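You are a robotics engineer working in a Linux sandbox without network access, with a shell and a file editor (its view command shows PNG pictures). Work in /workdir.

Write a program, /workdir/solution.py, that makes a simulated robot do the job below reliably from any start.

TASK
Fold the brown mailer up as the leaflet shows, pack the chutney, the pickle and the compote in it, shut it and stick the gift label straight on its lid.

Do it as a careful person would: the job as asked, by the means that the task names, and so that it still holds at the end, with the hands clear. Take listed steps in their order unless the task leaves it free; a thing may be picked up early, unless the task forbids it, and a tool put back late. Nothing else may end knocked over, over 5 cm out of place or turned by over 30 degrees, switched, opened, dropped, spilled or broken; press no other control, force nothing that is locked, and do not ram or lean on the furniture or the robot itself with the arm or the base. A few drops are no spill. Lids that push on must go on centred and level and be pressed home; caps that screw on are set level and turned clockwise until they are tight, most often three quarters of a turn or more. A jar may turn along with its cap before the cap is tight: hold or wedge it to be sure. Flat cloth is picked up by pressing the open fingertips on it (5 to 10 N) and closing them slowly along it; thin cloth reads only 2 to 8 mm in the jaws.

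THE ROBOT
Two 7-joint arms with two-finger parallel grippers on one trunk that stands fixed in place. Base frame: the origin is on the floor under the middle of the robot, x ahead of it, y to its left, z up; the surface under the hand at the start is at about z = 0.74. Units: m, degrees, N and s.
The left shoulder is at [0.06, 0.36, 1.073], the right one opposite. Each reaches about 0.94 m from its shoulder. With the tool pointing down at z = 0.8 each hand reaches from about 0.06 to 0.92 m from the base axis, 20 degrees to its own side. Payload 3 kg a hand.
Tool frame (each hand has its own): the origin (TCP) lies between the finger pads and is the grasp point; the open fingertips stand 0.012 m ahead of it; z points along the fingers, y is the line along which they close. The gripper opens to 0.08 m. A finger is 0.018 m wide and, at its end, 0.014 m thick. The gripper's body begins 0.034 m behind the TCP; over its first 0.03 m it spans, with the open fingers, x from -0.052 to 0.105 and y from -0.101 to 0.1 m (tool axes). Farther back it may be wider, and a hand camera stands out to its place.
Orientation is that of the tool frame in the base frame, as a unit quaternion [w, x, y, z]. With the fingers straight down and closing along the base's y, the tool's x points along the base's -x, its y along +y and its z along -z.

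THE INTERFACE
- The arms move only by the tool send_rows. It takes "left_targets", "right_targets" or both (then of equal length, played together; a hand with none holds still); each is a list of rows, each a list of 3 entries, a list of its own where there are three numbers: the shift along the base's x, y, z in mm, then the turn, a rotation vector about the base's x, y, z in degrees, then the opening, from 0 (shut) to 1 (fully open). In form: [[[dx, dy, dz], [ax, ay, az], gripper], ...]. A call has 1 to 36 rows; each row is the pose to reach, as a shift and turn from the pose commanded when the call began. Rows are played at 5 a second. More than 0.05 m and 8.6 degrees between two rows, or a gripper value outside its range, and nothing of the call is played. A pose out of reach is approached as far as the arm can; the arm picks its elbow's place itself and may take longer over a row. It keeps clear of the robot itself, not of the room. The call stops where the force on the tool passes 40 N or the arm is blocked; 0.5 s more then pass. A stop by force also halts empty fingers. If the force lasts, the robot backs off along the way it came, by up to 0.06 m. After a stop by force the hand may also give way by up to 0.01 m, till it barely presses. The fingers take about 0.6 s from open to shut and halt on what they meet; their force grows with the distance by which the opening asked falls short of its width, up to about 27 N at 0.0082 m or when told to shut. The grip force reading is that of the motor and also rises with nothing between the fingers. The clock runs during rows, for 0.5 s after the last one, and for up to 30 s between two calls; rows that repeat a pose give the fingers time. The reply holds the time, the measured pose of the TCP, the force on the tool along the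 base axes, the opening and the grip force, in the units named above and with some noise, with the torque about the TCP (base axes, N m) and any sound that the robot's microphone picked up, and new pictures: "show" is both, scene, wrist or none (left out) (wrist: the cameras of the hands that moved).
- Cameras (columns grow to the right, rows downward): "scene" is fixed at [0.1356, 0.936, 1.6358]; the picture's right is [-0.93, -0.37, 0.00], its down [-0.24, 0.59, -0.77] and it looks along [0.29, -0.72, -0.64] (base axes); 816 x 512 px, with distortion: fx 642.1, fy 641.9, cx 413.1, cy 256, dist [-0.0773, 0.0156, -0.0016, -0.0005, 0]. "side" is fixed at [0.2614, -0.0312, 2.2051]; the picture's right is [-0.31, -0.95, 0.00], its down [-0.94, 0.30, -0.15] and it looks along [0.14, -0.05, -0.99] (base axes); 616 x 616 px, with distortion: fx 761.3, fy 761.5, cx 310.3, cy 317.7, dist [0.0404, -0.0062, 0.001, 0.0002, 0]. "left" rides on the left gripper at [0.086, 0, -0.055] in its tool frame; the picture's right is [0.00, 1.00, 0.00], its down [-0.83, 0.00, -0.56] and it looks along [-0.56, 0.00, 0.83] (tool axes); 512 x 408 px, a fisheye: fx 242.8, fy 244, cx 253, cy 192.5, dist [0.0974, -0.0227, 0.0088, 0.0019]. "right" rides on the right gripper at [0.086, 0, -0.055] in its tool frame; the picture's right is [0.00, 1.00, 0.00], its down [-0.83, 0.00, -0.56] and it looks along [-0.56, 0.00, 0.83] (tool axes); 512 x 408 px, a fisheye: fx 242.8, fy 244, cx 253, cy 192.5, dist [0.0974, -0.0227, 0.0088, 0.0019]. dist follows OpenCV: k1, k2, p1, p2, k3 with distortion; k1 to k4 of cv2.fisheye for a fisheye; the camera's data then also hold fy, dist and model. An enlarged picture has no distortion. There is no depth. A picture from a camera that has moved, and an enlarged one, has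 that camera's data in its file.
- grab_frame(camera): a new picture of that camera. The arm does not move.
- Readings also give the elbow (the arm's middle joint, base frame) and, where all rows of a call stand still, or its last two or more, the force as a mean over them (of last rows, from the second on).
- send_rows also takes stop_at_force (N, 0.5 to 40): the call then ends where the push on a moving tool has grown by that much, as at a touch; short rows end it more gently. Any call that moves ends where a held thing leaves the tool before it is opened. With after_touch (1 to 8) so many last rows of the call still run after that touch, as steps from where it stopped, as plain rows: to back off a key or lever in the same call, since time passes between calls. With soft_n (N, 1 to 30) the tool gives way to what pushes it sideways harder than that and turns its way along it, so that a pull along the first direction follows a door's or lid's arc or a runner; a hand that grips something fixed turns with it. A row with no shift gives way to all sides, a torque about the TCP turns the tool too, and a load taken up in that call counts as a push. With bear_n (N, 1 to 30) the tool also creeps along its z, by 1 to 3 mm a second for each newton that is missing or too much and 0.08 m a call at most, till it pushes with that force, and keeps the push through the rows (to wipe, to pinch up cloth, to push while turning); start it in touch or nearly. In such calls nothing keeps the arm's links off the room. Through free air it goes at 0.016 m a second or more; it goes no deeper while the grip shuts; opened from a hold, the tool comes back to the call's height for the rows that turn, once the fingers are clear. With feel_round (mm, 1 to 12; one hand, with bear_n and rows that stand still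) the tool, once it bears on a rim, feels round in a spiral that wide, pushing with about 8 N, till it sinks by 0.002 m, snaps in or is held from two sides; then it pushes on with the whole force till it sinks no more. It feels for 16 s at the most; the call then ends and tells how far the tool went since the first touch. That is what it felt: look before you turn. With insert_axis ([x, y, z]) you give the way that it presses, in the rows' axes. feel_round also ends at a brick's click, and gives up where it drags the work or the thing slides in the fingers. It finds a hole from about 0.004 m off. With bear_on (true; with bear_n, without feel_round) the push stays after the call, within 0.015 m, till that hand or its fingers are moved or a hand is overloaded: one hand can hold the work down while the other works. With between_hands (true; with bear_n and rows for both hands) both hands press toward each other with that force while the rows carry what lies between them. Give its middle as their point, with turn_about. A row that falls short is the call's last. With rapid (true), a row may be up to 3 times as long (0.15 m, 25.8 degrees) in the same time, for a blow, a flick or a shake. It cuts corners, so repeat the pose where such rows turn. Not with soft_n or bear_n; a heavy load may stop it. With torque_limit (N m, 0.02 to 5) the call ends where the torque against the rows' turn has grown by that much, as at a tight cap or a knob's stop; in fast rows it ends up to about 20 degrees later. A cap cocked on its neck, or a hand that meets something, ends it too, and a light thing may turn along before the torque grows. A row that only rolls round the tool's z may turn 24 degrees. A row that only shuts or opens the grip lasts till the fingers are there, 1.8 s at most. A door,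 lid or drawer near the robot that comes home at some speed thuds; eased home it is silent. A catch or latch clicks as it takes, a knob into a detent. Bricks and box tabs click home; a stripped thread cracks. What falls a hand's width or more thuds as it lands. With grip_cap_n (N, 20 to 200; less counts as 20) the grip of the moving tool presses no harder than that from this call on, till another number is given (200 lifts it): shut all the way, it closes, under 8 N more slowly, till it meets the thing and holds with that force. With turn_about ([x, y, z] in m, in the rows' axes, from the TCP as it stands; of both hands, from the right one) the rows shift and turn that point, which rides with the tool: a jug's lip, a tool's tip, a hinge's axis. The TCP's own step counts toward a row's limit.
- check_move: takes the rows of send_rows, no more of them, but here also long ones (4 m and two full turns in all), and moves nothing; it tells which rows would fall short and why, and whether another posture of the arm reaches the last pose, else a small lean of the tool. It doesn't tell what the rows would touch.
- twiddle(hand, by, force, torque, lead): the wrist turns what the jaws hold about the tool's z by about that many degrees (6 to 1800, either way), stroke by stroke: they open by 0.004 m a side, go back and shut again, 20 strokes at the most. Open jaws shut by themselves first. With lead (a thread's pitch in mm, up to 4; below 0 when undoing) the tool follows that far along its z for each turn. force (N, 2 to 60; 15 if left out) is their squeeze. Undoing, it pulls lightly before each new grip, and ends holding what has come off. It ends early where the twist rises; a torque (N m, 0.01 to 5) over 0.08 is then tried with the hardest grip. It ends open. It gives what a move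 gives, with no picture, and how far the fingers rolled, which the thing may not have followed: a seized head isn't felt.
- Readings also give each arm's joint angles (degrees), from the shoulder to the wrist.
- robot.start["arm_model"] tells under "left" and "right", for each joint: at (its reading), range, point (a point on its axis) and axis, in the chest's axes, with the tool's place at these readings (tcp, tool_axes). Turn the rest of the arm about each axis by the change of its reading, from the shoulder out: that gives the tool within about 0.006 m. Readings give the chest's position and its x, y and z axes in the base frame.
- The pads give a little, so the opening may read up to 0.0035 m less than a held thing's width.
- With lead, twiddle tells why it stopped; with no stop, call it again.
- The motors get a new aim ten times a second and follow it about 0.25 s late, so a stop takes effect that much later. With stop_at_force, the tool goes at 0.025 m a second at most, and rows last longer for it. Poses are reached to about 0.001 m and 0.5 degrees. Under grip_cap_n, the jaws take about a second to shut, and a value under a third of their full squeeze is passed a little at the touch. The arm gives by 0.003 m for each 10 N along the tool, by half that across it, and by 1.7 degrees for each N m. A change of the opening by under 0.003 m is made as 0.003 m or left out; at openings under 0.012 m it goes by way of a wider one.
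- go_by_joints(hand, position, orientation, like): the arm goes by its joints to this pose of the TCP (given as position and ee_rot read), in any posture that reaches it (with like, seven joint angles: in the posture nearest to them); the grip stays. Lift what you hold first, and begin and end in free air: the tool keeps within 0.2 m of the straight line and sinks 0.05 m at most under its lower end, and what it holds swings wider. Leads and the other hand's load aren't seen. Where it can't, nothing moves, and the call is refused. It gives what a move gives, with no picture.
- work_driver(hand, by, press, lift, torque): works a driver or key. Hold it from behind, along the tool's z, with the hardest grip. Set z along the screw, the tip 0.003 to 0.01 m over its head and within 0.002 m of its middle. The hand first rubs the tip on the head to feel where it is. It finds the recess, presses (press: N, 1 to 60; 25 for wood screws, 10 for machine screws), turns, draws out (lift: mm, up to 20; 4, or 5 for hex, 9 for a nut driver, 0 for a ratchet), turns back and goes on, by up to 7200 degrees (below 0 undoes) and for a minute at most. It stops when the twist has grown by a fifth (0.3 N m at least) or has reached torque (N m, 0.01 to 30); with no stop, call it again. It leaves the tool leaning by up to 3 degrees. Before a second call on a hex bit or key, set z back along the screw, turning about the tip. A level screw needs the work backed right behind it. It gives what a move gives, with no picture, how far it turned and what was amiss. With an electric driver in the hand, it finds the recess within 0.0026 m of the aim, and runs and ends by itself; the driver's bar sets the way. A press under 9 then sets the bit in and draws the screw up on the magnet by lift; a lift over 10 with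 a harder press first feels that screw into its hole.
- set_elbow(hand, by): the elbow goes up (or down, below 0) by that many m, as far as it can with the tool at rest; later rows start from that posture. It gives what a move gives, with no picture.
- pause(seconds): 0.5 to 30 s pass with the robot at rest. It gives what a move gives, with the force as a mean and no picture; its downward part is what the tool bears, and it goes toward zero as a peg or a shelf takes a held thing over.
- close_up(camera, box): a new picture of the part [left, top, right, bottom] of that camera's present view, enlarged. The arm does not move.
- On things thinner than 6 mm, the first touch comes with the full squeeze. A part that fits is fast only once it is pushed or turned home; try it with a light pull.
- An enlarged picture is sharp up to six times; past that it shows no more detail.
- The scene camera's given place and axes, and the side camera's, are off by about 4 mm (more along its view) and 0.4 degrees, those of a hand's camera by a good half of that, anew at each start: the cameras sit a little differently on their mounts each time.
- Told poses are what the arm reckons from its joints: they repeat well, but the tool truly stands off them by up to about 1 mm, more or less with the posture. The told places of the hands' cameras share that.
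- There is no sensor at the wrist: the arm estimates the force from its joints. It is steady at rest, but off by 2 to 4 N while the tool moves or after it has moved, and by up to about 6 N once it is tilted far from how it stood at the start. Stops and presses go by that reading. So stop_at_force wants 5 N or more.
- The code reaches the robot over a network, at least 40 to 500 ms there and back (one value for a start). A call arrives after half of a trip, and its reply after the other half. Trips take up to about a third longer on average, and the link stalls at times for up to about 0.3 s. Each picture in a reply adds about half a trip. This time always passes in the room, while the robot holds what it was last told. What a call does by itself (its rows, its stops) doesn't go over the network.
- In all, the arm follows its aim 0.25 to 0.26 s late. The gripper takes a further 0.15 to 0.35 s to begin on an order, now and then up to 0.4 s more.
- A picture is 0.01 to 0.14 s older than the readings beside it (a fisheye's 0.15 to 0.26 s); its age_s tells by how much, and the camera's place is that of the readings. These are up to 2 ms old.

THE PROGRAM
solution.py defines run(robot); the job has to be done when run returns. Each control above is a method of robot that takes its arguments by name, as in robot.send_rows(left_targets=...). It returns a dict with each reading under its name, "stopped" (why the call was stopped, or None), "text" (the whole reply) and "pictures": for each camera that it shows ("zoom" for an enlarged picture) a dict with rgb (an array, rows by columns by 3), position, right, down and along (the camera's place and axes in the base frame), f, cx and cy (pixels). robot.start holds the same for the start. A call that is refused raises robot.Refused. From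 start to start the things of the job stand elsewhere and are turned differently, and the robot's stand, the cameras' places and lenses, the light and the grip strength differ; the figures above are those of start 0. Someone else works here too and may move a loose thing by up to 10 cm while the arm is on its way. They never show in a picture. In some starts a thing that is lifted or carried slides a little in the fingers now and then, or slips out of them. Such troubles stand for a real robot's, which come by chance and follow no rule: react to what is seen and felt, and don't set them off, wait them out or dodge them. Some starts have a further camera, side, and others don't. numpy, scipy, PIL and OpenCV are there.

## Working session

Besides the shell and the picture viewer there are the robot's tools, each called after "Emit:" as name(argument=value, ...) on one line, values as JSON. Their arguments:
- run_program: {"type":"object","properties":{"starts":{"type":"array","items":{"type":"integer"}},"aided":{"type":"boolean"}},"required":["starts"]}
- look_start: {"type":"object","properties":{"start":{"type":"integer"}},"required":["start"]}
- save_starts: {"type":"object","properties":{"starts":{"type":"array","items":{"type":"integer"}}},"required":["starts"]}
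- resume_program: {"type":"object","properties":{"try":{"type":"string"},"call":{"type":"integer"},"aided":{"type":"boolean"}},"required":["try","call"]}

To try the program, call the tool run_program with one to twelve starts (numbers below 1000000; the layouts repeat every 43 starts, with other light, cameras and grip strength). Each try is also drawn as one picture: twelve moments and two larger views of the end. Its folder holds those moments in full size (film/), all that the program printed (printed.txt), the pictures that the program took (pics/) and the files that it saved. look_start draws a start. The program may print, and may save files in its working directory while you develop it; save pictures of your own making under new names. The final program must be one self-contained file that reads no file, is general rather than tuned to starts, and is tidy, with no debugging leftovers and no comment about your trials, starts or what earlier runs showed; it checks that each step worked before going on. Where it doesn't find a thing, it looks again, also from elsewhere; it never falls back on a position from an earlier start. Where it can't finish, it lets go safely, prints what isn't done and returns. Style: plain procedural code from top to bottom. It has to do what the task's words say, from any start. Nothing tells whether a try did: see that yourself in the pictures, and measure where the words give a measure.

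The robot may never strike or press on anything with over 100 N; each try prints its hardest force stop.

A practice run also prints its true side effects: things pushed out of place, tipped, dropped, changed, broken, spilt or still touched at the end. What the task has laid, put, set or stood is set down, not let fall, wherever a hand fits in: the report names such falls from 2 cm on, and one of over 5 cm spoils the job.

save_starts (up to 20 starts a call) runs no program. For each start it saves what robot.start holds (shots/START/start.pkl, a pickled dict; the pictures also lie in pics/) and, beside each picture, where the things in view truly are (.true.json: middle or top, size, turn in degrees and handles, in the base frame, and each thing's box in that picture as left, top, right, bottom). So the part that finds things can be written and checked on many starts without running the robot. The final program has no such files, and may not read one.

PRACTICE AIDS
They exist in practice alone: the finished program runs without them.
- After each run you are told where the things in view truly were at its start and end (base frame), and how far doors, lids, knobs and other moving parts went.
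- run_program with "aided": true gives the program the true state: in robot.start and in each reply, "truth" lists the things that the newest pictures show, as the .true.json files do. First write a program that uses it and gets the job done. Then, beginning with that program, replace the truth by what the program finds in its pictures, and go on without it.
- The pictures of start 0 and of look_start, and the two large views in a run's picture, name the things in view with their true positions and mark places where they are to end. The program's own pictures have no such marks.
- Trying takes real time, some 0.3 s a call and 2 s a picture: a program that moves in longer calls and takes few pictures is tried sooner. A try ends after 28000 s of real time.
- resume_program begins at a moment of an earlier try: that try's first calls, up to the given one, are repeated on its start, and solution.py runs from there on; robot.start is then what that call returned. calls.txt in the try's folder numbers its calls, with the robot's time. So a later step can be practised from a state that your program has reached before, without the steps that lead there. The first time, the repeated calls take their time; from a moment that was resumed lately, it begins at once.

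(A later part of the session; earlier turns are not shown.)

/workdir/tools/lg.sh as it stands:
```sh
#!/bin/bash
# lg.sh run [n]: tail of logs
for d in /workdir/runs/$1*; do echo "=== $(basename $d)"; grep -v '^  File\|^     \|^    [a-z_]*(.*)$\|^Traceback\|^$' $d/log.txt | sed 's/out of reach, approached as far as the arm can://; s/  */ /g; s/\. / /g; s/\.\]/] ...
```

View /workdir/view/out.png

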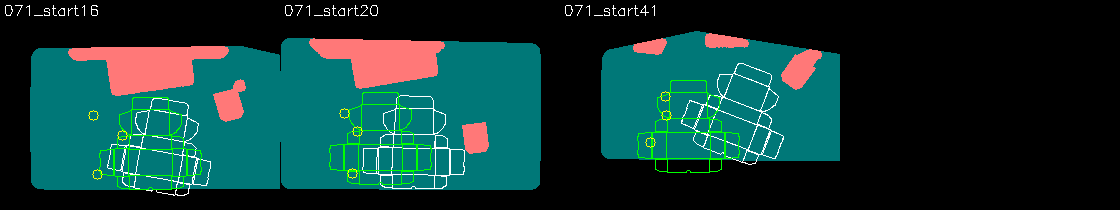

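Emit:
run_program(starts=[12,16,20,41,31], aided=true)

```text
start 12: the program ran to its end; ended at 744 s after 450 calls; force stops 2, the hardest at 52 N; side effects: none; picture: runs/072_start12/film.png
truly, at the start (base frame, m): brown mailer middle [0.461, -0.05, 0.741], turned -81.0 degrees; chutney middle [0.749, 0.117, 0.762], turned -11.0 degrees; brown mailer inside top [0.465, -0.05, 0.743], turned -81.0 degrees; pickle middle [0.563, 0.342, 0.762], turned -173.0 degrees; compote middle [0.644, 0.242, 0.762], turned -111.0 degrees; gift label middle [0.583, -0.459, 0.815], turned -76.0 degrees; brown mailer left inner wall middle [0.426, 0.165, 0.742], turned to 0.0 degrees (shut 90.0, open 0.0); brown mailer left back ear middle [0.538, 0.099, 0.742], turned to 0.0 degrees (shut 90.0, open 0.0); brown mailer left wall top middle [0.432, 0.128, 0.742], turned to 0.0 degrees (shut 90.0, open 0.0); brown mailer left outer wall middle [0.438, 0.091, 0.742], turned to 0.0 degrees (shut 90.0, open 0.0); brown mailer right wall top middle [0.491, -0.229, 0.742], turned to 0.0 degrees (shut 90.0, open 0.0); brown mailer right outer wall middle [0.485, -0.191, 0.742], turned to 0.0 degrees (shut 90.0, open 0.0); brown mailer right inner wall middle [0.497, -0.265, 0.742], turned to 0.0 degrees (shut 90.0, open 0.0); brown mailer left lid wing middle [0.64, 0.104, 0.742], turned to 0.0 degrees (shut 90.0, open 0.0); brown mailer right front ear middle [0.385, -0.2, 0.741], turned to 0.0 degrees (shut 90.0, open 0.0); brown mailer right back ear middle [0.582, -0.167, 0.742], turned to 0.0 degrees (shut 90.0, open 0.0)
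truly, at the end (base frame, m): brown mailer middle [0.459, 0.035, 0.741], turned -87.0 degrees; gift label middle [0.46, 0.014, 0.81], turned -87.0 degrees; brown mailer lid middle [0.46, 0.035, 0.808], turned to 91.5 degrees (shut 90.0, open 0.0); brown mailer right wall top middle [0.464, -0.07, 0.811], turned to 81.5 degrees (shut 90.0, open 0.0); brown mailer front wall middle [0.392, 0.032, 0.776], turned to 89.4 degrees (shut 90.0, open 0.0); brown mailer tuck flap middle [0.395, 0.032, 0.775], turned to 88.1 degrees (shut 90.0, open 0.0); brown mailer right lid wing middle [0.464, -0.056, 0.783], turned to 103.2 degrees (shut 90.0, open 0.0); brown mailer right front ear middle [0.427, -0.072, 0.775], turned to 89.6 degrees (shut 90.0, open 0.0); brown mailer left wall top middle [0.453, 0.14, 0.811], turned to 86.3 degrees (shut 90.0, open 0.0); brown mailer right inner wall middle [0.464, -0.066, 0.777], turned to 97.8 degrees (shut 90.0, open 0.0); brown mailer right outer wall middle [0.464, -0.073, 0.776], turned to 89.7 degrees (shut 90.0, open 0.0); brown mailer back wall middle [0.525, 0.038, 0.776], turned to 90.6 degrees (shut 90.0, open 0.0); brown mailer left lid wing middle [0.455, 0.131, 0.782], turned to 93.3 degrees (shut 90.0, open 0.0); brown mailer left front ear middle [0.417, 0.138, 0.775], turned to 89.6 degrees (shut 90.0, open 0.0); brown mailer left inner wall middle [0.454, 0.136, 0.777], turned to 93.1 degrees (shut 90.0, open 0.0); brown mailer left outer wall middle [0.453, 0.144, 0.776], turned to 89.6 degrees (shut 90.0, open 0.0)
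truly, parts that move: brown mailer left inner wall turns from 90 (shut) to 0 (open) degrees: 0 at the start, 0 to 140.4 on the way, 93.1 at the end; brown mailer left back ear turns from 90 (shut) to 0 (open) degrees: 0 at the start, 0 to 172 on the way, 89.6 at the end; brown mailer left wall top turns from 90 (shut) to 0 (open) degrees: 0 at the start, -0.3 to 89.4 on the way, 86.3 at the end; brown mailer left outer wall turns from 90 (shut) to 0 (open) degrees: 0 at the start, 0 to 90.5 on the way, 89.6 at the end; brown mailer right wall top turns from 90 (shut) to 0 (open) degrees: 0 at the start, -0.3 to 82.8 on the way, 81.5 at the end; brown mailer right outer wall turns from 90 (shut) to 0 (open) degrees: 0 at the start, 0 to 90.4 on the way, 89.7 at the end; brown mailer right inner wall turns from 90 (shut) to 0 (open) degrees: 0 at the start, 0 to 140.3 on the way, 97.8 at the end; brown mailer left lid wing turns from 90 (shut) to 0 (open) degrees: 0 at the start, -2.8 to 172 on the way, 93.3 at the end
DONE

start 16: the program ran to its end; ended at 758 s after 487 calls; force stops 3, the hardest at 41 N; side effects: none; picture: runs/072_start16/film.png
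truly, at the start (base frame, m): brown mailer middle [0.378, -0.093, 0.741], turned -101.0 degrees; chutney middle [0.329, 0.218, 0.762], turned 101.0 degrees; brown mailer inside top [0.382, -0.094, 0.743], turned -101.0 degrees; pickle middle [0.525, 0.09, 0.762], turned 108.0 degrees; compote middle [0.624, 0.234, 0.762], turned -99.0 degrees; gift label middle [0.658, -0.447, 0.815], turned -75.0 degrees; brown mailer right lid wing middle [0.553, -0.251, 0.741], turned to 0.0 degrees (shut 90.0, open 0.0); brown mailer right back ear middle [0.451, -0.244, 0.741], turned to 0.0 degrees (shut 90.0, open 0.0); brown mailer back wall middle [0.477, -0.112, 0.741], turned to -0.0 degrees (shut 90.0, open 0.0); brown mailer lid middle [0.575, -0.13, 0.741], turned to -0.0 degrees (shut 90.0, open 0.0); brown mailer right outer wall middle [0.352, -0.234, 0.741], turned to 0.0 degrees (shut 90.0, open 0.0); brown mailer tuck flap middle [0.669, -0.147, 0.741], turned to -0.0 degrees (shut 90.0, open 0.0); brown mailer right wall top middle [0.345, -0.271, 0.741], turned to 0.0 degrees (shut 90.0, open 0.0); brown mailer right inner wall middle [0.338, -0.308, 0.741], turned to 0.0 degrees (shut 90.0, open 0.0); brown mailer left lid wing middle [0.598, -0.009, 0.741], turned to 0.0 degrees (shut 90.0, open 0.0); brown mailer left back ear middle [0.5, 0.021, 0.741], turned to 0.0 degrees (shut 90.0, open 0.0)
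truly, at the end (base frame, m): gift label middle [0.457, -0.069, 0.81], turned -93.0 degrees; brown mailer lid middle [0.457, -0.05, 0.808], turned to 91.5 degrees (shut 90.0, open 0.0); brown mailer right wall top middle [0.451, -0.155, 0.811], turned to 85.6 degrees (shut 90.0, open 0.0); brown mailer front wall middle [0.389, -0.047, 0.776], turned to 89.4 degrees (shut 90.0, open 0.0); brown mailer tuck flap middle [0.393, -0.047, 0.775], turned to 88.1 degrees (shut 90.0, open 0.0); brown mailer right lid wing middle [0.452, -0.141, 0.783], turned to 103.2 degrees (shut 90.0, open 0.0); brown mailer right front ear middle [0.414, -0.153, 0.775], turned to 89.6 degrees (shut 90.0, open 0.0); brown mailer left wall top middle [0.462, 0.055, 0.811], turned to 86.8 degrees (shut 90.0, open 0.0); brown mailer right inner wall middle [0.451, -0.151, 0.777], turned to 93.8 degrees (shut 90.0, open 0.0); brown mailer right outer wall middle [0.45, -0.158, 0.776], turned to 89.6 degrees (shut 90.0, open 0.0); brown mailer back wall middle [0.522, -0.054, 0.776], turned to 90.6 degrees (shut 90.0, open 0.0); brown mailer left lid wing middle [0.462, 0.046, 0.782], turned to 91.8 degrees (shut 90.0, open 0.0); brown mailer left front ear middle [0.425, 0.057, 0.775], turned to 89.6 degrees (shut 90.0, open 0.0); brown mailer left inner wall middle [0.462, 0.051, 0.777], turned to 92.6 degrees (shut 90.0, open 0.0); brown mailer left outer wall middle [0.462, 0.058, 0.776], turned to 89.6 degrees (shut 90.0, open 0.0); label feeder middle [0.683, -0.441, 0.777], turned -75.0 degrees
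truly, parts that move: brown mailer right lid wing turns from 90 (shut) to 0 (open) degrees: 0 at the start, -10.6 to 172 on the way, 103.2 at the end; brown mailer right back ear turns from 90 (shut) to 0 (open) degrees: 0 at the start, 0 to 172 on the way, 89.6 at the end; brown mailer back wall turns from 90 (shut) to 0 (open) degrees: -0 at the start, -0 to 92 on the way, 90.6 at the end; brown mailer lid turns from 90 (shut) to 0 (open) degrees: -0 at the start, -1.2 to 91.5 on the way, 91.5 at the end; brown mailer right outer wall turns from 90 (shut) to 0 (open) degrees: 0 at the start, 0 to 90.4 on the way, 89.6 at the end; brown mailer tuck flap turns from 90 (shut) to 0 (open) degrees: -0 at the start, -0 to 114.6 on the way, 88.1 at the end; brown mailer right wall top turns from 90 (shut) to 0 (open) degrees: 0 at the start, -0.2 to 88.5 on the way, 85.6 at the end; brown mailer right inner wall turns from 90 (shut) to 0 (open) degrees: 0 at the start, 0 to 139.8 on the way, 93.8 at the end
DONE

start 20: the program ran to its end; ended at 492 s after 321 calls; force stops 9, the hardest at 62 N; side effects: jam box right back ear is still touched; jam box right dust is still touched; picture: runs/072_start20/film.png
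truly, at the start (base frame, m): brown mailer middle [0.396, 0.033, 0.741], turned -91.0 degrees; chutney middle [0.334, 0.341, 0.762], turned 143.0 degrees; brown mailer inside top [0.4, 0.033, 0.743], turned -91.0 degrees; pickle middle [0.546, 0.314, 0.762], turned -163.0 degrees; compote middle [0.637, 0.379, 0.762], turned -118.0 degrees; gift label middle [0.5, -0.28, 0.815], turned -82.0 degrees; brown mailer tuck flap middle [0.692, 0.03, 0.741], turned to -0.0 degrees (shut 90.0, open 0.0); brown mailer right lid wing middle [0.596, -0.092, 0.741], turned to 0.0 degrees (shut 90.0, open 0.0); brown mailer lid middle [0.596, 0.031, 0.741], turned to 0.0 degrees (shut 90.0, open 0.0); brown mailer back wall middle [0.497, 0.032, 0.741], turned to -0.0 degrees (shut 90.0, open 0.0); brown mailer right back ear middle [0.494, -0.103, 0.741], turned to 0.0 degrees (shut 90.0, open 0.0); leaflet middle [0.883, 0.132, 0.873], turned -81.0 degrees; brown mailer left inner wall middle [0.398, 0.251, 0.741], turned to 0.0 degrees (shut 90.0, open 0.0); brown mailer left lid wing middle [0.599, 0.154, 0.741], turned to 0.0 degrees (shut 90.0, open 0.0); brown mailer left wall top middle [0.398, 0.214, 0.741], turned to 0.0 degrees (shut 90.0, open 0.0); label feeder middle [0.526, -0.276, 0.777], turned -82.0 degrees
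truly, at the end (base frame, m): brown mailer middle [0.411, 0.209, 0.741], turned -89.0 degrees; chutney middle [0.495, 0.591, 0.762], turned 143.0 degrees; brown mailer inside top [0.415, 0.209, 0.743], turned -89.0 degrees; pickle middle [0.585, 0.621, 0.762], turned -148.0 degrees; compote middle [0.57, 0.531, 0.762], turned -118.0 degrees; gift label middle [0.5, -0.28, 0.815], turned -82.0 degrees; brown mailer right back ear middle [0.464, 0.094, 0.782], turned to 69.1 degrees (shut 90.0, open 0.0); brown mailer right outer wall middle [0.412, 0.066, 0.742], turned to 0.3 degrees (shut 90.0, open 0.0); brown mailer right front ear middle [0.348, 0.102, 0.786], turned to 87.1 degrees (shut 90.0, open 0.0); brown mailer right wall top middle [0.413, 0.028, 0.742], turned to 0.5 degrees (shut 90.0, open 0.0); brown mailer right lid wing middle [0.525, 0.088, 0.868], turned to 1.2 degrees (shut 90.0, open 0.0); brown mailer right inner wall middle [0.413, -0.006, 0.756], turned to 24.0 degrees (shut 90.0, open 0.0); brown mailer back wall middle [0.489, 0.21, 0.774], turned to 69.9 degrees (shut 90.0, open 0.0); brown mailer left wall top middle [0.409, 0.358, 0.801], turned to 24.4 degrees (shut 90.0, open 0.0); brown mailer lid middle [0.523, 0.211, 0.867], turned to -0.1 degrees (shut 90.0, open 0.0); brown mailer left inner wall middle [0.409, 0.33, 0.823], turned to 68.6 degrees (shut 90.0, open 0.0)
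truly, parts that move: brown mailer tuck flap turns from 90 (shut) to 0 (open) degrees: -0 at the start, -0 to -0 on the way, -0 at the end; brown mailer right lid wing turns from 90 (shut) to 0 (open) degrees: 0 at the start, -1.2 to 1.4 on the way, 1.2 at the end; brown mailer lid turns from 90 (shut) to 0 (open) degrees: 0 at the start, -1.5 to 0 on the way, -0.1 at the end; brown mailer back wall turns from 90 (shut) to 0 (open) degrees: -0 at the start, -0 to 92 on the way, 69.9 at the end; brown mailer right back ear turns from 90 (shut) to 0 (open) degrees: 0 at the start, 0 to 172 on the way, 69.1 at the end; brown mailer left inner wall turns from 90 (shut) to 0 (open) degrees: 0 at the start, 0 to 140.5 on the way, 68.6 at the end; brown mailer left lid wing turns from 90 (shut) to 0 (open) degrees: 0 at the start, -2.9 to 1.1 on the way, -1.4 at the end; brown mailer left wall top turns from 90 (shut) to 0 (open) degrees: 0 at the start, -0.3 to 80.2 on the way, 24.4 at the end
FAILED in fold_left RuntimeError('the left wall did not latch')

start 41: the program ran to its end; ended at 416 s after 260 calls; force stops 10, the hardest at 56 N; side effects: jam box left side is still touched; picture: runs/072_start41/film.png
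truly, at the start (base frame, m): brown mailer middle [0.555, -0.159, 0.741], turned -110.0 degrees; chutney middle [0.719, 0.181, 0.762], turned 1.0 degrees; brown mailer inside top [0.558, -0.161, 0.743], turned -110.0 degrees; pickle middle [0.49, 0.252, 0.762], turned -149.0 degrees; compote middle [0.627, 0.17, 0.762], turned -162.0 degrees; gift label middle [0.829, -0.473, 0.815], turned -125.0 degrees; brown mailer right outer wall middle [0.505, -0.293, 0.741], turned to 0.0 degrees (shut 90.0, open 0.0); brown mailer right wall top middle [0.492, -0.329, 0.741], turned to 0.0 degrees (shut 90.0, open 0.0); brown mailer right inner wall middle [0.479, -0.364, 0.741], turned to 0.0 degrees (shut 90.0, open 0.0); brown mailer right back ear middle [0.601, -0.321, 0.741], turned to 0.0 degrees (shut 90.0, open 0.0); brown mailer right front ear middle [0.414, -0.251, 0.741], turned to -0.0 degrees (shut 90.0, open 0.0); brown mailer back wall middle [0.649, -0.195, 0.741], turned to -0.0 degrees (shut 90.0, open 0.0); brown mailer right lid wing middle [0.701, -0.345, 0.741], turned to 0.0 degrees (shut 90.0, open 0.0); brown mailer front wall middle [0.46, -0.124, 0.741], turned to 0.0 degrees (shut 90.0, open 0.0); brown mailer lid middle [0.742, -0.229, 0.741], turned to -0.0 degrees (shut 90.0, open 0.0); brown mailer left front ear middle [0.508, 0.002, 0.741], turned to -0.0 degrees (shut 90.0, open 0.0)
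truly, at the end (base frame, m): brown mailer middle [0.473, 0.102, 0.742], turned -98.0 degrees; chutney middle [0.554, 0.45, 0.762], turned 1.0 degrees; brown mailer inside top [0.477, 0.101, 0.743], turned -98.0 degrees; pickle middle [0.719, 0.391, 0.762], turned -149.0 degrees; compote middle [0.629, 0.391, 0.762], turned -162.0 degrees; gift label middle [0.829, -0.473, 0.815], turned -125.0 degrees; brown mailer left wall top middle [0.499, 0.28, 0.742], turned to 12.3 degrees (shut 90.0, open 0.0); brown mailer left outer wall middle [0.494, 0.243, 0.741], turned to -0.1 degrees (shut 90.0, open 0.0); brown mailer left inner wall middle [0.504, 0.315, 0.755], turned to 8.5 degrees (shut 90.0, open 0.0); brown mailer left back ear middle [0.587, 0.192, 0.772], turned to 89.1 degrees (shut 90.0, open 0.0); brown mailer left front ear middle [0.389, 0.219, 0.772], turned to 91.3 degrees (shut 90.0, open 0.0); brown mailer right front ear middle [0.36, 0.018, 0.771], turned to 102.1 degrees (shut 90.0, open 0.0); brown mailer right wall top middle [0.447, -0.077, 0.742], turned to 0.0 degrees (shut 90.0, open 0.0); brown mailer right outer wall middle [0.453, -0.04, 0.742], turned to 0.4 degrees (shut 90.0, open 0.0); brown mailer right inner wall middle [0.442, -0.114, 0.742], turned to 0.0 degrees (shut 90.0, open 0.0); brown mailer right back ear middle [0.557, -0.016, 0.772], turned to 91.5 degrees (shut 90.0, open 0.0)
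truly, parts that move: brown mailer right outer wall turns from 90 (shut) to 0 (open) degrees: 0 at the start, -0.5 to 0.6 on the way, 0.4 at the end; brown mailer right wall top turns from 90 (shut) to 0 (open) degrees: 0 at the start, -0.2 to 0.1 on the way, 0 at the end; brown mailer right inner wall turns from 90 (shut) to 0 (open) degrees: 0 at the start, 0 to 0.4 on the way, 0 at the end; brown mailer right back ear turns from 90 (shut) to 0 (open) degrees: 0 at the start, 0 to 172 on the way, 91.5 at the end; brown mailer right front ear turns from 90 (shut) to 0 (open) degrees: -0 at the start, -0.5 to 172 on the way, 102.1 at the end; brown mailer back wall turns from 90 (shut) to 0 (open) degrees: -0 at the start, -0.1 to -0 on the way, -0 at the end; brown mailer right lid wing turns from 90 (shut) to 0 (open) degrees: 0 at the start, 0 to 0.6 on the way, 0.6 at the end; brown mailer front wall turns from 90 (shut) to 0 (open) degrees: 0 at the start, -7.5 to 0.1 on the way, -0 at the end
FAILED in crease_blank RuntimeError('the right front ear flap could not be creased')

start 31: the program ran to its end; ended at 902 s after 480 calls; force stops 1, the hardest at 48 N; side effects: none; picture: runs/072_start31/film.png
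truly, at the start (base frame, m): brown mailer middle [0.465, -0.1, 0.741], turned -100.0 degrees; chutney middle [0.654, 0.191, 0.762], turned -130.0 degrees; brown mailer inside top [0.469, -0.1, 0.743], turned -100.0 degrees; pickle middle [0.375, 0.314, 0.762], turned -132.0 degrees; compote middle [0.609, 0.32, 0.762], turned -71.0 degrees; gift label middle [0.422, -0.424, 0.815], turned -98.0 degrees; brown mailer lid middle [0.662, -0.133, 0.741], turned to -0.0 degrees (shut 90.0, open 0.0); brown mailer back wall middle [0.564, -0.117, 0.741], turned to -0.0 degrees (shut 90.0, open 0.0); brown mailer right lid wing middle [0.643, -0.255, 0.741], turned to 0.0 degrees (shut 90.0, open 0.0); brown mailer right back ear middle [0.541, -0.249, 0.741], turned to 0.0 degrees (shut 90.0, open 0.0); brown mailer tuck flap middle [0.757, -0.149, 0.741], turned to -0.0 degrees (shut 90.0, open 0.0); brown mailer left inner wall middle [0.501, 0.115, 0.741], turned to 0.0 degrees (shut 90.0, open 0.0); brown mailer left lid wing middle [0.684, -0.012, 0.741], turned to 0.0 degrees (shut 90.0, open 0.0); brown mailer right outer wall middle [0.441, -0.241, 0.741], turned to 0.0 degrees (shut 90.0, open 0.0); brown mailer left wall top middle [0.495, 0.079, 0.741], turned to 0.0 degrees (shut 90.0, open 0.0); brown mailer left back ear middle [0.585, 0.017, 0.741], turned to 0.0 degrees (shut 90.0, open 0.0)
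truly, at the end (base frame, m): brown mailer middle [0.478, 0.032, 0.741], turned -90.0 degrees; gift label middle [0.422, -0.424, 0.815], turned -98.0 degrees; brown mailer left wall top middle [0.479, 0.137, 0.811], turned to 87.7 degrees (shut 90.0, open 0.0); brown mailer left outer wall middle [0.479, 0.14, 0.776], turned to 89.6 degrees (shut 90.0, open 0.0); brown mailer left inner wall middle [0.479, 0.133, 0.777], turned to 91.7 degrees (shut 90.0, open 0.0); brown mailer left lid wing middle [0.479, 0.127, 0.782], turned to 93.3 degrees (shut 90.0, open 0.0); brown mailer left front ear middle [0.442, 0.137, 0.775], turned to 89.6 degrees (shut 90.0, open 0.0); label feeder middle [0.447, -0.428, 0.777], turned -98.0 degrees; brown mailer right wall top middle [0.477, -0.073, 0.811], turned to 79.1 degrees (shut 90.0, open 0.0); brown mailer lid middle [0.478, 0.032, 0.808], turned to 90.9 degrees (shut 90.0, open 0.0); brown mailer right outer wall middle [0.477, -0.077, 0.776], turned to 89.7 degrees (shut 90.0, open 0.0); brown mailer back wall middle [0.544, 0.031, 0.776], turned to 91.1 degrees (shut 90.0, open 0.0); brown mailer tuck flap middle [0.414, 0.032, 0.775], turned to 88.7 degrees (shut 90.0, open 0.0); brown mailer right inner wall middle [0.477, -0.07, 0.778], turned to 100.2 degrees (shut 90.0, open 0.0); brown mailer front wall middle [0.411, 0.032, 0.776], turned to 89.3 degrees (shut 90.0, open 0.0); brown mailer right front ear middle [0.44, -0.073, 0.775], turned to 89.6 degrees (shut 90.0, open 0.0)
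truly, parts that move: brown mailer lid turns from 90 (shut) to 0 (open) degrees: -0 at the start, -1.1 to 91 on the way, 90.9 at the end; brown mailer back wall turns from 90 (shut) to 0 (open) degrees: -0 at the start, -0 to 91.7 on the way, 91.1 at the end; brown mailer right lid wing turns from 90 (shut) to 0 (open) degrees: 0 at the start, -6.6 to 172 on the way, 103.2 at the end; brown mailer right back ear turns from 90 (shut) to 0 (open) degrees: 0 at the start, 0 to 172 on the way, 89.6 at the end; brown mailer tuck flap turns from 90 (shut) to 0 (open) degrees: -0 at the start, -0.6 to 114.8 on the way, 88.7 at the end; brown mailer left inner wall turns from 90 (shut) to 0 (open) degrees: 0 at the start, 0 to 140.3 on the way, 91.7 at the end; brown mailer left lid wing turns from 90 (shut) to 0 (open) degrees: 0 at the start, -2.2 to 172 on the way, 93.3 at the end; brown mailer right outer wall turns from 90 (shut) to 0 (open) degrees: 0 at the start, 0 to 90.4 on the way, 89.7 at the end
FAILED in stick_label RuntimeError('the label is not on the lid')
```

View /workdir/runs/072_start12/film.png

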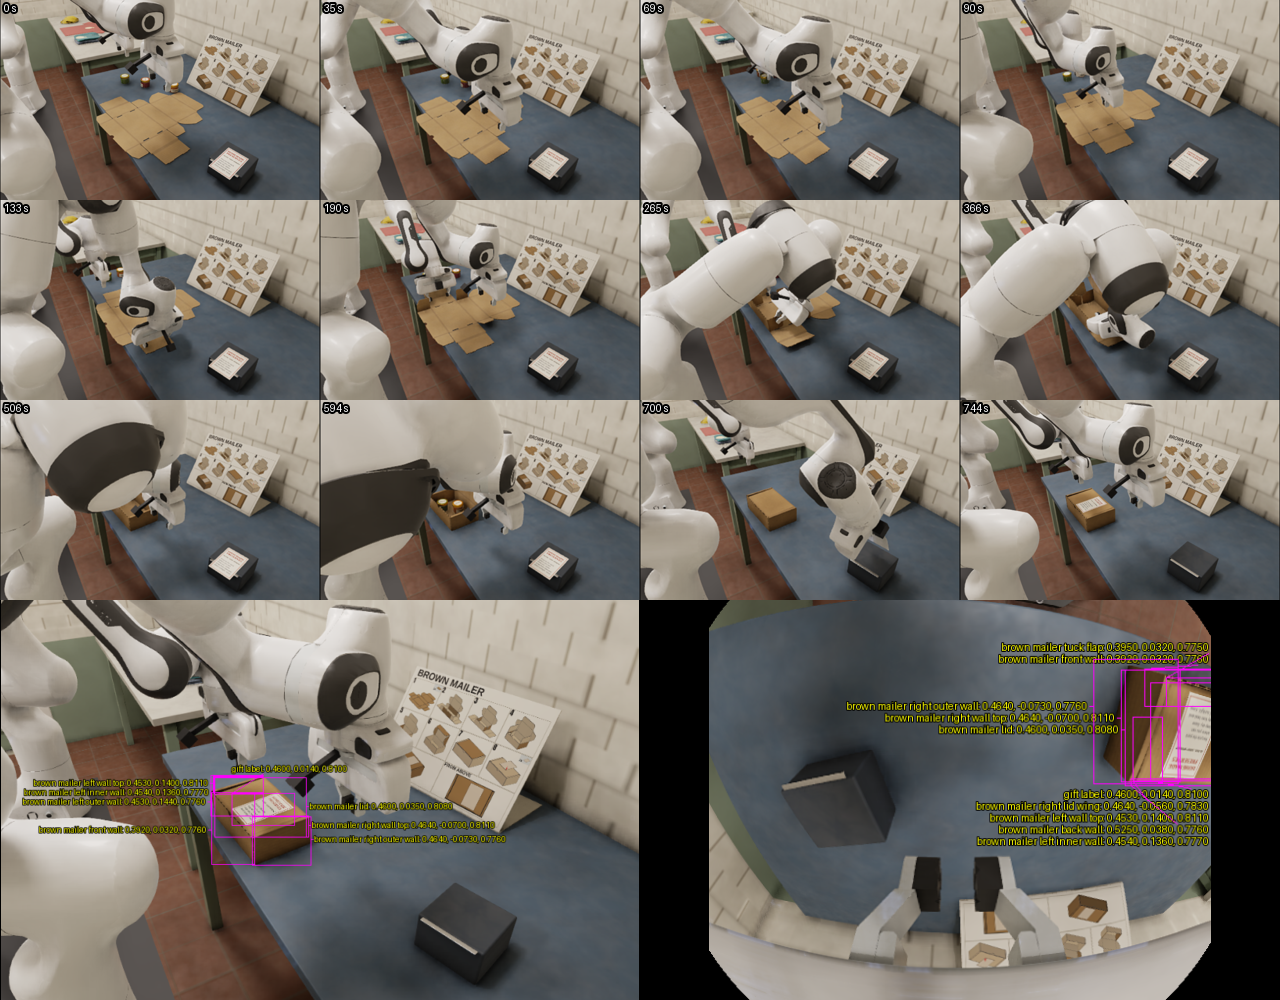

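```bash
cd /workdir; tools/lg.sh 072_start12 62 210
```

```text
=== 072_start12
[243 377s] observe ['left'] left outer left inner 136 0.99 | [-0.9 0.4 -0.4] F=100/91 lo=37 li=63/55 rfe=100/92 ri=25 rw=0/-6 | F [-1 0 0] [-4 -1 20] sw [-3, 37]
[247 386s] roll_in left True | [-1.1 0.7 -0.4] F=100 lo=37/90 lr=0/10 li=63/140 rfe=100/92 ri=25 rw=0/-5 | F [-0 1 4] [-3 -1 23] sw [-3, 37]
 STOP 255 stopped in row 3 (left hand): the force on the tool passed its limit at 48 N (the readings are from 
 mv 255 l[3.2 114.3 27.9] g36.6 F[1 0 2] lr=63 li=107 rbe=87 rfe=86 rw=-5
[257 402s] latch left False | [-1.8 -4.5 -0 ] F=100 lo=37/52 lr=0/34 li=63/76 rbe=92/85 rfe=100/84 ri=25 rw=0/-5 | F [-1 1 0] [-0 -0 7] sw [-2, 37]
[260 405s] observe ['left'] left outer left ridge 156 1.03 | [-1.1 -0.1 -0.6] F=100/90 lo=51 lr=20/34 rbe=92/84 rfe=100/84 ri=25 rw=0/-5 | F [-1 0 -0] [-1 0 7] sw [3, 37]
[264 414s] roll_in left True | [-1.1 2.1 -0.8] F=100 lo=51/89 lr=20/49 li=92/108 rbe=92/87 rfe=100/87 ri=25 rw=0/-5 | F [-1 -0 0] [-1 -1 8] sw [-16, 37]
 SOUND 269 heard: click, click
 STOP 271 stopped in row 3 (left hand): the force on the tool passed its limit at 52 N (the readings are from 
 mv 271 l[0.3 115.2 25.8] g27.9 F[1 0 0] rbe=78 rfe=80 rw=-5
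[273 428s] latch left False | [-2 -3.9 -0.3] F=100 lo=51/90 lr=20/88 rbe=92/76 rfe=100/79 ri=25 rw=0/-5 | F [-0 0 -0] [-0 -1 4] sw [-11, 37]
[276 431s] observe ['left'] left outer left ridge 174 0.94 | [-0.3 -0 -0.1] F=100/88 lr=98 rbe=92/77 rfe=100/79 ri=25 rw=0/-5 | F [-0 0 0] [-1 -0 4] sw [15, 37]
[280 439s] observe ['right'] 233 0.99 | [-0.6 -0.7 0.3] rfe=100/79 ri=24 rw=0/-5 | F [-0 1 -0] [0 -0 1] sw [15, 20]
== STAGE 5 fold_right after call 280
[285 447s] hold_left_ridge | [-0.3 -0.6 0.3] rfe=100 ri=24 | F [-1 1 14] [-1 1 0] sw [21, 20]
[287 448s] observe ['right'] 230 1.00 | [-0.3 -0.6 0.3] rfe=100 ri=24 | F [-0 0 12] [-1 1 0] sw [21, 20]
[291 458s] bend_flap right | [-0.4 -1.1 0.4] rbe=92/76 rfe=100/79 ri=24/71 | F [-1 0 13] [-0 -0 -0] sw [21, 28]
[294 462s] observe ['right'] right inner 156 1.03 | [-0 0.2 0.1] rfe=100 ri=75/71 | F [-1 1 14] [0 -0 1] sw [21, 12]
[299 472s] raise_side_wall right | [-0.3 -0 0.1] rbe=92/89 rfe=100 ro=0/37 ri=75/55 rw=0/-5 | F [-1 1 14] [0 -0 1] sw [21, 29]
[302 475s] observe ['right'] right outer right inner 93 0.95 | [-0.7 -0.3 0.4] B=90/86 F=90/87 rfe=100 ro=38 ri=63/55 | F [-1 0 11] [-1 0 0] sw [21, 27]
[306 484s] roll_in right True | [-1 -1.6 0.4] rfe=100/90 ro=38/90 rr=0/14 ri=63/139 | F [-1 3 12] [0 2 6] sw [21, 37]
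 SOUND 313 heard: click, click
[315 498s] latch right True | [-0.6 3.4 0.1] rfe=100 ro=38/90 rr=0/82 ri=63/98 rw=0/-5 | F [-2 -0 10] [-0 1 0] sw [21, 39]
[318 501s] observe ['right'] right outer right ridge 144 1.01 | [-0.1 1.8 0.1] lr=90/87 li=90/93 rfe=100 rr=90/82 rw=0/-5 | F [-1 -1 11] [-1 1 0] sw [21, 38]
[322 506s] observe ['left'] 149 1.00 | [-0.3 0.5 -0.1] lr=90/87 rr=90/82 ri=90/98 rw=0/-5 | F [-0 2 0] [-1 1 1] sw [25, 38]
== STAGE 6 pack after call 322
[322 506s] shift_tray | [-0.3 0.5 -0.1] lr=90/87 rr=90/82 ri=90/98 rw=0/-5 | F [-0 2 0] [-1 1 1] sw [25, 38]
[326 511s] jars_in_box [] | [-0.3 0.2 -0.1] lr=90/87 li=90/93 rr=90/82 ri=90/98 rw=0/-5 | F [-0 0 1] [0 0 0] sw [22, 43] chut[133 391 22] pick[41 383 22] comp[203 327 22]
[333 521s] pick_jar chutney 0 | [-0.3 0.5 -0.1] rr=90/82 ri=90/98 rw=0/-5 | F [-0 1 -2] [-0 1 1] sw [35, 43] chut[134 394 38] pick[42 383 22] comp[203 327 22]
[337 527s] observe ['right'] 155 0.93 | [0 1 0.3] lr=90/87 li=90/93 rw=0/-5 | F [0 0 -0] [-1 0 1] sw [17, 43]
[341 534s] set_jar_down True | [0 1 0.3] lr=90/87 li=90/93 rr=90/82 ri=90/98 | F [-0 1 0] [-1 1 0] sw [44, 43] chut[5 1 25] pick[42 383 22] comp[203 327 22]
[344 537s] jars_in_box [array([5.2, 1.4])] | [-0 0.8 0.3] lr=90/87 li=90/93 rr=90/82 ri=90/98 rw=0/-5 | F [-1 -1 1] [-1 1 0] sw [42, 43] chut[4 1 25] pick[41 383 22] comp[203 327 22]
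[347 543s] push_jar (-42, 0) (0, 0) | [-4.3 0.4 0.2] lr=90/87 li=90/93 rr=90/82 ri=90/98 | F [-1 0 -0] [-1 1 -0] sw [42, 43] chut[28 2 25] pick[38 383 22] comp[200 326 22]
[350 546s] jars_in_box [array([33.3, 1.8])] | [-4.4 0.5 0.3] lr=90/87 li=90/93 rr=90/82 ri=90/98 rw=0/-5 | F [-1 1 -0] [-0 1 0] sw [41, 43] chut[28 2 25] pick[37 383 22] comp[199 326 22]
[357 556s] pick_jar pickle 0 | [-4.4 0.5 0 ] lr=90/87 rr=90/82 ri=90/98 rw=0/-5 | F [-0 1 -2] [0 0 -0] sw [48, 43] chut[28 2 25] pick[39 384 37] comp[200 326 22]
[361 561s] observe ['right'] 181 1.08 | [-0.4 0.3 0.4] B=88 lr=90/87 li=90/93 rw=0/-5 | F [-1 1 -2] [-0 1 0] sw [41, 43]
[365 568s] set_jar_down True | [-0.2 0.5 0.5] B=88 lr=90/87 li=90/93 ri=90/98 | F [-1 1 1] [0 1 0] sw [40, 43] chut[28 2 25] pick[-25 31 25] comp[200 326 22]
[368 572s] jars_in_box [array([29.1, 2.1]), array([-23.5, 31.9])] | [-0.3 0.5 0.7] B=88 lr=90/87 li=90/93 rr=90/82 ri=90/98 rw=0/-5 | F [-0 -0 0] [-0 1 0] sw [39, 43] chut[28 2 25] pick[-25 31 25] comp[199 326 
[371 577s] push_jar (-24, -18) (-24, 15) | [-0.2 0.5 0.5] B=88 lr=90/87 li=90/93 rr=90/82 ri=90/98 | F [0 -0 0] [0 1 -0] sw [43, 43] chut[28 2 25] pick[-24 54 25] comp[200 326 22]
[374 580s] jars_in_box [array([29.4, 2.2]), array([-22.7, 54.7])] | [-0.3 0.5 0.7] B=88 lr=90/87 li=90/93 rr=90/82 ri=90/98 rw=0/-5 | F [-0 -0 -0] [-0 1 0] sw [42, 43] chut[28 2 25] pick[-24 54 25] comp[199 326
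[381 590s] pick_jar compote 0 | [-0.3 0.2 0.4] B=88 rr=90/82 ri=90/98 rw=0/-5 | F [-1 1 -1] [-0 0 1] sw [52, 43] chut[28 2 25] pick[-24 54 25] comp[200 325 38]
[385 596s] observe ['right'] 182 1.06 | [-0.5 0.5 0.1] B=87 lr=90/87 li=90/93 rw=0/-5 | F [-1 0 -0] [0 1 -0] sw [42, 43]
[389 603s] set_jar_down True | [-0.5 0.7 0.3] B=87/89 li=90/93 rr=90/82 ri=90/98 | F [-2 1 0] [-0 1 -1] sw [46, 43] chut[28 2 25] pick[-24 54 25] comp[-24 -32 25]
[392 606s] jars_in_box [array([29.4, 1.9]), array([-23.7, -32.7]), array([-22.9, 54.1])] | [-0.4 0.8 0.5] B=87/89 lr=90/87 li=90/93 rr=90/82 ri=90/98 rw=0/-5 | F [-0 0 -0] [-0 2 -1] sw [44, 43] chut[28 2 25] pi
== STAGE 7 shut after call 392
[396 610s] observe ('left', 'right') 388 1.02 | [-0.4 0.4 -0.2] B=87 lr=90/87 li=90/93 rr=90/82 rw=0/-5 | F [0 0 -0] [-1 1 0] sw [57, 43]
[401 623s] hold_tuck_flap True | [-0.2 0.6 0.3] B=87/89 lr=90/87 li=90/93 rr=90/82 rw=0/-5 | F [-1 2 7] [-0 1 -0] sw [1, 42]
[404 633s] clamp_wing right True | [-0.8 0.5 0.1] B=87/89 rr=90/82 ri=90/98 rw=0/172 | F [1 2 7] [-3 -5 2] sw [1, 17]
[410 648s] clamp_wing left True | [-3.4 -2.6 0.1] B=87 lr=90/86 li=90/93 lw=0/172 rr=90/82 ri=90/98 rw=0/172 | F [1 8 -2] [-2 -2 12] sw [17, 17]
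[412 653s] release_wing left | [-3.2 -2.8 0.8] B=87/89 lw=0/94 rr=90/82 ri=90/98 rw=0/172 | F [-1 -2 -2] [-1 -2 12] sw [6, 17]
[415 663s] bend_tuck_flap True | [-3.1 -2.8 0.1] B=87/90 T=0/114 lr=90/86 lw=0/93 rr=90/82 ri=90/98 rw=0/172 | F [3 -2 -0] [-4 -1 11] sw [44, 17]
[417 667s] release_wing right | [-3.2 -2.7 -0.1] B=87/90 T=0/115 lr=90/86 lw=0/93 rr=90/82 ri=90/98 rw=0/109 | F [1 0 2] [-0 2 2] sw [44, 7]
[421 675s] lower_lid | [8.5 -0.5 -0.1] B=87 L=0/91 T=0/89 lr=90/86 lw=0/93 rr=90/82 ri=90/98 rw=0/103 | F [0 0 -0] [-0 1 2] sw [17, 7]
[424 679s] observe ['left'] lid 212 0.84 | [-1.5 0.7 -0.3] L=103/91 lr=90/86 li=90/93 lw=90/93 | F [-1 -0 -1] [-1 2 2] sw [-11, 7]
== STAGE 8 stick_label after call 424
[428 685s] spot_label | [-1.4 0.6 -0.2] L=103/91 lr=90/86 li=90/93 lw=90/93 | F [-1 0 1] [-1 1 -0] sw [-16, 18] gift[82 -503 75] yaw10 z[74 76]
[432 700s] peel_label 0 | [-1.4 0.6 -0.2] L=103/91 lr=90/86 li=90/93 lw=90/93 | F [-1 1 0] [1 -0 0] sw [-16, 8] gift[83 -503 179]t59 yaw10 z[131 226]
[435 707s] observe ['left'] 251 1.00 | [-1.4 0.4 -0.3] L=103/91 lr=90/86 rr=90/82 ri=90/98 rw=90/103 | F [-1 0 -0] [1 -0 -0] sw [-16, 9]
[440 719s] lay_label | [5.4 2.2 1 ] L=103/91 lr=90/86 rr=90/82 ri=90/98 rw=90/103 | F [-1 1 1] [0 1 1] sw [-16, -9] gift[-0 -21 70]t2 yaw0 z[68 72]
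[444 728s] label_on_lid [-5.2 -22.6 -1.6] | [5.3 2.1 0.9] L=103/91 lr=90/86 li=90/93 lw=90/93 rr=90/82 rw=90/103 | F [-1 1 -0] [1 1 2] sw [-20, 18] gift[-0 -21 70]t2 yaw-0 z[68 72]
[448 744s] press_label | [4.9 2.3 1.2] L=103/92 lr=90/86 rr=90/82 ri=90/98 rw=90/103 | F [-1 0 -0] [-0 1 2] sw [-12, 18] gift[0 -21 70]t2 yaw0 z[68 72]
[450 744s] end | [5 2.4 1.1] L=103/92 lr=90/86 li=90/93 lw=90/93 rr=90/82 ri=90/98 rw=90/103 | F [-1 0 -0] [-0 1 2] sw [-12, 18]
```

```bash
cd /workdir; for s in 16 20 31; do echo "== $s"; tools/lg.sh 072_start$s 400 190 | grep -A1 'latch\|roll_in\|SOUND\|STOP\|hold_both' | grep -v '^--' | head -34; done
```

```text
== 16
 STOP 68 stopped in row 3 (right hand): the force on the tool passed its limit at 40 N (the readings are from
 mv 68 l[0.5 149.9 3.9] g0.0 F[-2 0 1] r[2.1 -149.1 3.5] g0.0 F[1 0 3] 
 STOP 86 stopped in row 10 (right hand): the force on the tool passed its limit at 40 N (the readings are fro
 mv 86 l[-12.2 174.5 3.8] g0.0 F[-0 1 3] r[18.1 -122.4 3.4] g0.0 F[-1 1 0] 
[269 390s] hold_both_walls | [0.7 0.4 0.2] li=25 ri=25 rw=0/-7 | F [-1 2 2] [-4 -0 19] sw [49, -5]
== STAGE 4 fold_left after call 269
[288 423s] roll_in left True | [0.2 1.2 -0.3] lo=36/90 lr=0/11 li=55/140 ri=25 rw=0/-6 | F [-2 -0 6] [-2 -1 17] sw [28, -5]
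 SOUND 295 heard: click, click
 STOP 295 stopped in row 2 (left hand): the force on the tool passed its limit at 41 N (the readings are from 
 mv 295 l[1.2 115.4 26.8] g28.5 F[-2 3 1] rbe=87 rfe=88 rw=-6
[297 436s] latch left True | [0.2 -2.8 -0.2] lo=36/90 lr=0/89 li=55/91 rbe=91/87 rfe=92/88 ri=25 rw=0/-6 | F [1 3 1] [-2 -1 5] sw [35, -5]
[300 439s] observe ['left'] left outer left ridge 144 0.91 | [1.3 0.3 0.2] lr=98 rbe=91/87 rfe=92/88 ri=25 rw=0/-6 | F [-2 1 2] [-1 -1 5] sw [42, -5]
[331 490s] roll_in right True | [-0.3 -1.4 0.7] ro=37/90 rr=0/13 ri=64/140 | F [-2 1 12] [-2 3 7] sw [36, -27]
 SOUND 337 heard: click, click
[339 504s] latch right True | [-0.3 2.6 0.7] ro=37/90 rr=0/87 ri=64/92 rw=0/-6 | F [-3 0 12] [1 -1 2] sw [36, -25]
[343 509s] observe ['right'] right outer right ridge 159 1.00 | [0 -0.5 0.3] rr=98/87 rw=0/-6 | F [-3 -1 10] [-0 0 2] sw [36, -10]
== 20
 STOP 99 stopped in row 19 (left hand): the force on the tool passed its limit at 40 N (the readings are from
 mv 99 l[91.1 41.9 14.1] g30.0 F[1 -1 -2] lbe=172
[236 356s] hold_both_walls | [-0.6 -0.2 -0.3] F=92/88 li=24 rbe=95/91 ri=25 | F [-1 -1 -0] [1 -3 21] sw [-2, 34]
== STAGE 4 fold_left after call 236
[255 389s] roll_in left True | [-1 -0 -0.4] lo=36/90 lr=0/11 li=64/140 rbe=95/93 ri=25 | F [1 -4 2] [2 -2 21] sw [-4, 34]
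 STOP 262 stopped in row 2 (left hand): the force on the tool passed its limit at 49 N (the readings are from 
 mv 262 l[2.6 116.5 28.1] g27.9 F[1 -3 8] lr=64 li=111 rbe=86 rfe=84
[264 403s] latch left False | [-1.3 -7.6 -0.1] lfe=92/89 lo=36/51 lr=0/34 li=64/76 rbe=95/82 rfe=91/81 ri=25 | F [-0 -1 -1] [-0 0 8] sw [4, 34]
[267 406s] observe ['left'] left outer left ridge 162 1.01 | [-0.9 -1 -0.5] B=91/88 F=92/88 lo=51 lr=20/34 rbe=95/83 rfe=91/82 ri=25 | F [1 -2 -2] [-1 -0 9] sw [14, 34]
[271 415s] roll_in left True | [-0.7 1.3 -0.7] lo=51/89 lr=20/48 li=92/110 rbe=95/86 rfe=91/84 ri=25 | F [-1 -2 -1] [-0 -0 8] sw [7, 34]
 STOP 275 stopped in row 5 (left hand): the force on the tool passed its limit at 40 N (the readings are from 
 mv 275 l[0.4 116.3 28.3] g35.7 F[-1 -2 3] lr=67 li=103 rbe=75 rfe=78
 STOP 277 stopped in row 1 (left hand): the force on the tool passed its limit at 40 N (the readings are from 
 mv 277 l[0.3 118.1 28.3] g28.8 F[1 -2 2] lr=67 li=104 rbe=69 rfe=78
 STOP 279 stopped in row 3 (left hand): the force on the tool passed its limit at 45 N (the readings are from 
 mv 279 l[0.7 116.8 28.3] g19.8 F[-1 -2 6] lr=69 li=104 rbe=66 rfe=78
[281 432s] latch left False | [0 -14.7 2.7] lfe=92/85 lo=51 lr=20/37 li=92/70 rbe=95/65 rfe=91/78 ri=25 | F [1 -2 -2] [-1 0 8] sw [16, 34]
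[284 435s] observe ['left'] left outer left ridge 157 0.88 | [-3 -14.1 -1.4] B=91/81 lo=42 lr=7/37 li=83/70 rbe=95/66 rfe=91/79 ri=25 | F [0 -2 -0] [-0 -0 7] sw [31, 34]
 STOP 288 stopped in row 6 (left hand): the force on the tool passed its limit at 57 N (the readings are from 
 mv 288 l[2 90.4 55.3] g40.8 F[1 2 5] lbe=93 lr=17 li=103 rbe=78 rfe=86
[288 445s] roll_in left False | [-3.8 -2.9 -1.7] lbe=89/93 lo=42/91 lr=7/17 li=83/103 rbe=95/78 rfe=91/86 ri=25 | F [1 2 5] [1 -2 3] sw [16, 34]
 fit 108 0.72 [416.1 206 -0 ]
 STOP 295 stopped in row 5 (left hand): the force on the tool passed its limit at 55 N (the readings are from 
 mv 295 l[0.7 86.8 59.5] g38.7 F[-1 -0 -0] lr=6 li=112 rbe=78 rfe=86
[295 457s] roll_in left False | [-1.9 2.6 -0 ] lo=54/90 lr=9/6 li=90/112 rbe=95/78 rfe=91/86 ri=25 | F [-1 -0 -0] [1 -1 2] sw [16, 34]
 fit 77 0.49 [420.2 203.1 2.7]
 STOP 304 stopped in row 4 (left hand): the force on the tool passed its limit at 62 N (the readings are from 
 mv 304 l[1 78.9 68.4] g42.3 F[2 -4 6] lbe=146 lfe=135 lo=102 lr=16 li=73 rbe=72 rfe=87
[304 472s] roll_in left False | [1.5 -4.7 1.4] lbe=89/146 lfe=92/135 lo=53/102 lr=7/16 li=88/73 rbe=95/72 rfe=91/87 ri=25 | F [2 -4 6] [1 -1 4] sw [18, 34]
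 fit 106 0.65 [406.6 205.6 2.6]
 STOP 312 stopped in row 3 (left hand): the force on the tool passed its limit at 48 N (the readings are from 
 mv 312 l[8.2 84.4 70.2] g42.9 F[1 -4 3] lbe=109 lfe=130 lo=96 lr=23 li=69 rbe=69 rfe=87
[312 486s] roll_in left False | [-4.3 -4 1.5] lbe=89/109 lfe=92/130 lo=55/96 lr=-2/23 li=89/69 rbe=95/69 rfe=91/87 ri=25 | F [1 -4 3] [1 1 4] sw [4, 34]
 fit 91 0.59 [400.1 209.2 1 ]
== 31
[231 412s] hold_both_walls | [-0.2 0.5 -0.4] li=24 ri=24 rw=0/-7 | F [-0 -0 0] [-3 -2 15] sw [1, -34]
== STAGE 4 fold_left after call 231
[250 451s] roll_in left True | [-1.2 1.2 -0.5] lo=36/90 lr=0/11 li=55/140 ri=24 rw=0/-7 | F [1 -4 3] [1 -1 13] sw [-24, -34]
 SOUND 257 heard: click, click
 STOP 257 stopped in row 2 (left hand): the force on the tool passed its limit at 48 N (the readings are from 
 mv 257 l[0.5 116.7 25.7] g28.9 F[-1 -5 -2] rbe=88 rfe=87 rw=-7
[259 467s] latch left True | [-2.2 -4 0.1] lo=36/90 lr=0/90 li=55/89 rbe=92/84 rfe=92/84 ri=24 rw=0/-7 | F [-2 -1 -1] [4 -1 3] sw [-19, -33]
[262 470s] observe ['left'] left outer left ridge 165 0.95 | [0.1 0.3 -0.4] lr=98 rbe=92/84 rfe=92/84 ri=24 rw=0/-7 | F [-1 -2 0] [2 -3 3] sw [-19, -33]
[293 529s] roll_in right True | [0.6 -1.7 -0.2] ro=37/90 rr=0/13 ri=63/140 | F [-1 2 12] [1 2 6] sw [17, 34]
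 SOUND 301 heard: click, click
[303 548s] latch right True | [1 4.3 0.1] rbe=92/90 ro=37/90 rr=0/81 ri=63/98 rw=0/-6 | F [-1 -2 9] [-1 2 0] sw [17, 44]
[306 551s] observe ['right'] right outer right ridge 165 0.94 | [1.4 0.9 -0.2] rr=98/81 rw=0/-6 | F [-2 -2 8] [2 -0 2] sw [17, 44]
```

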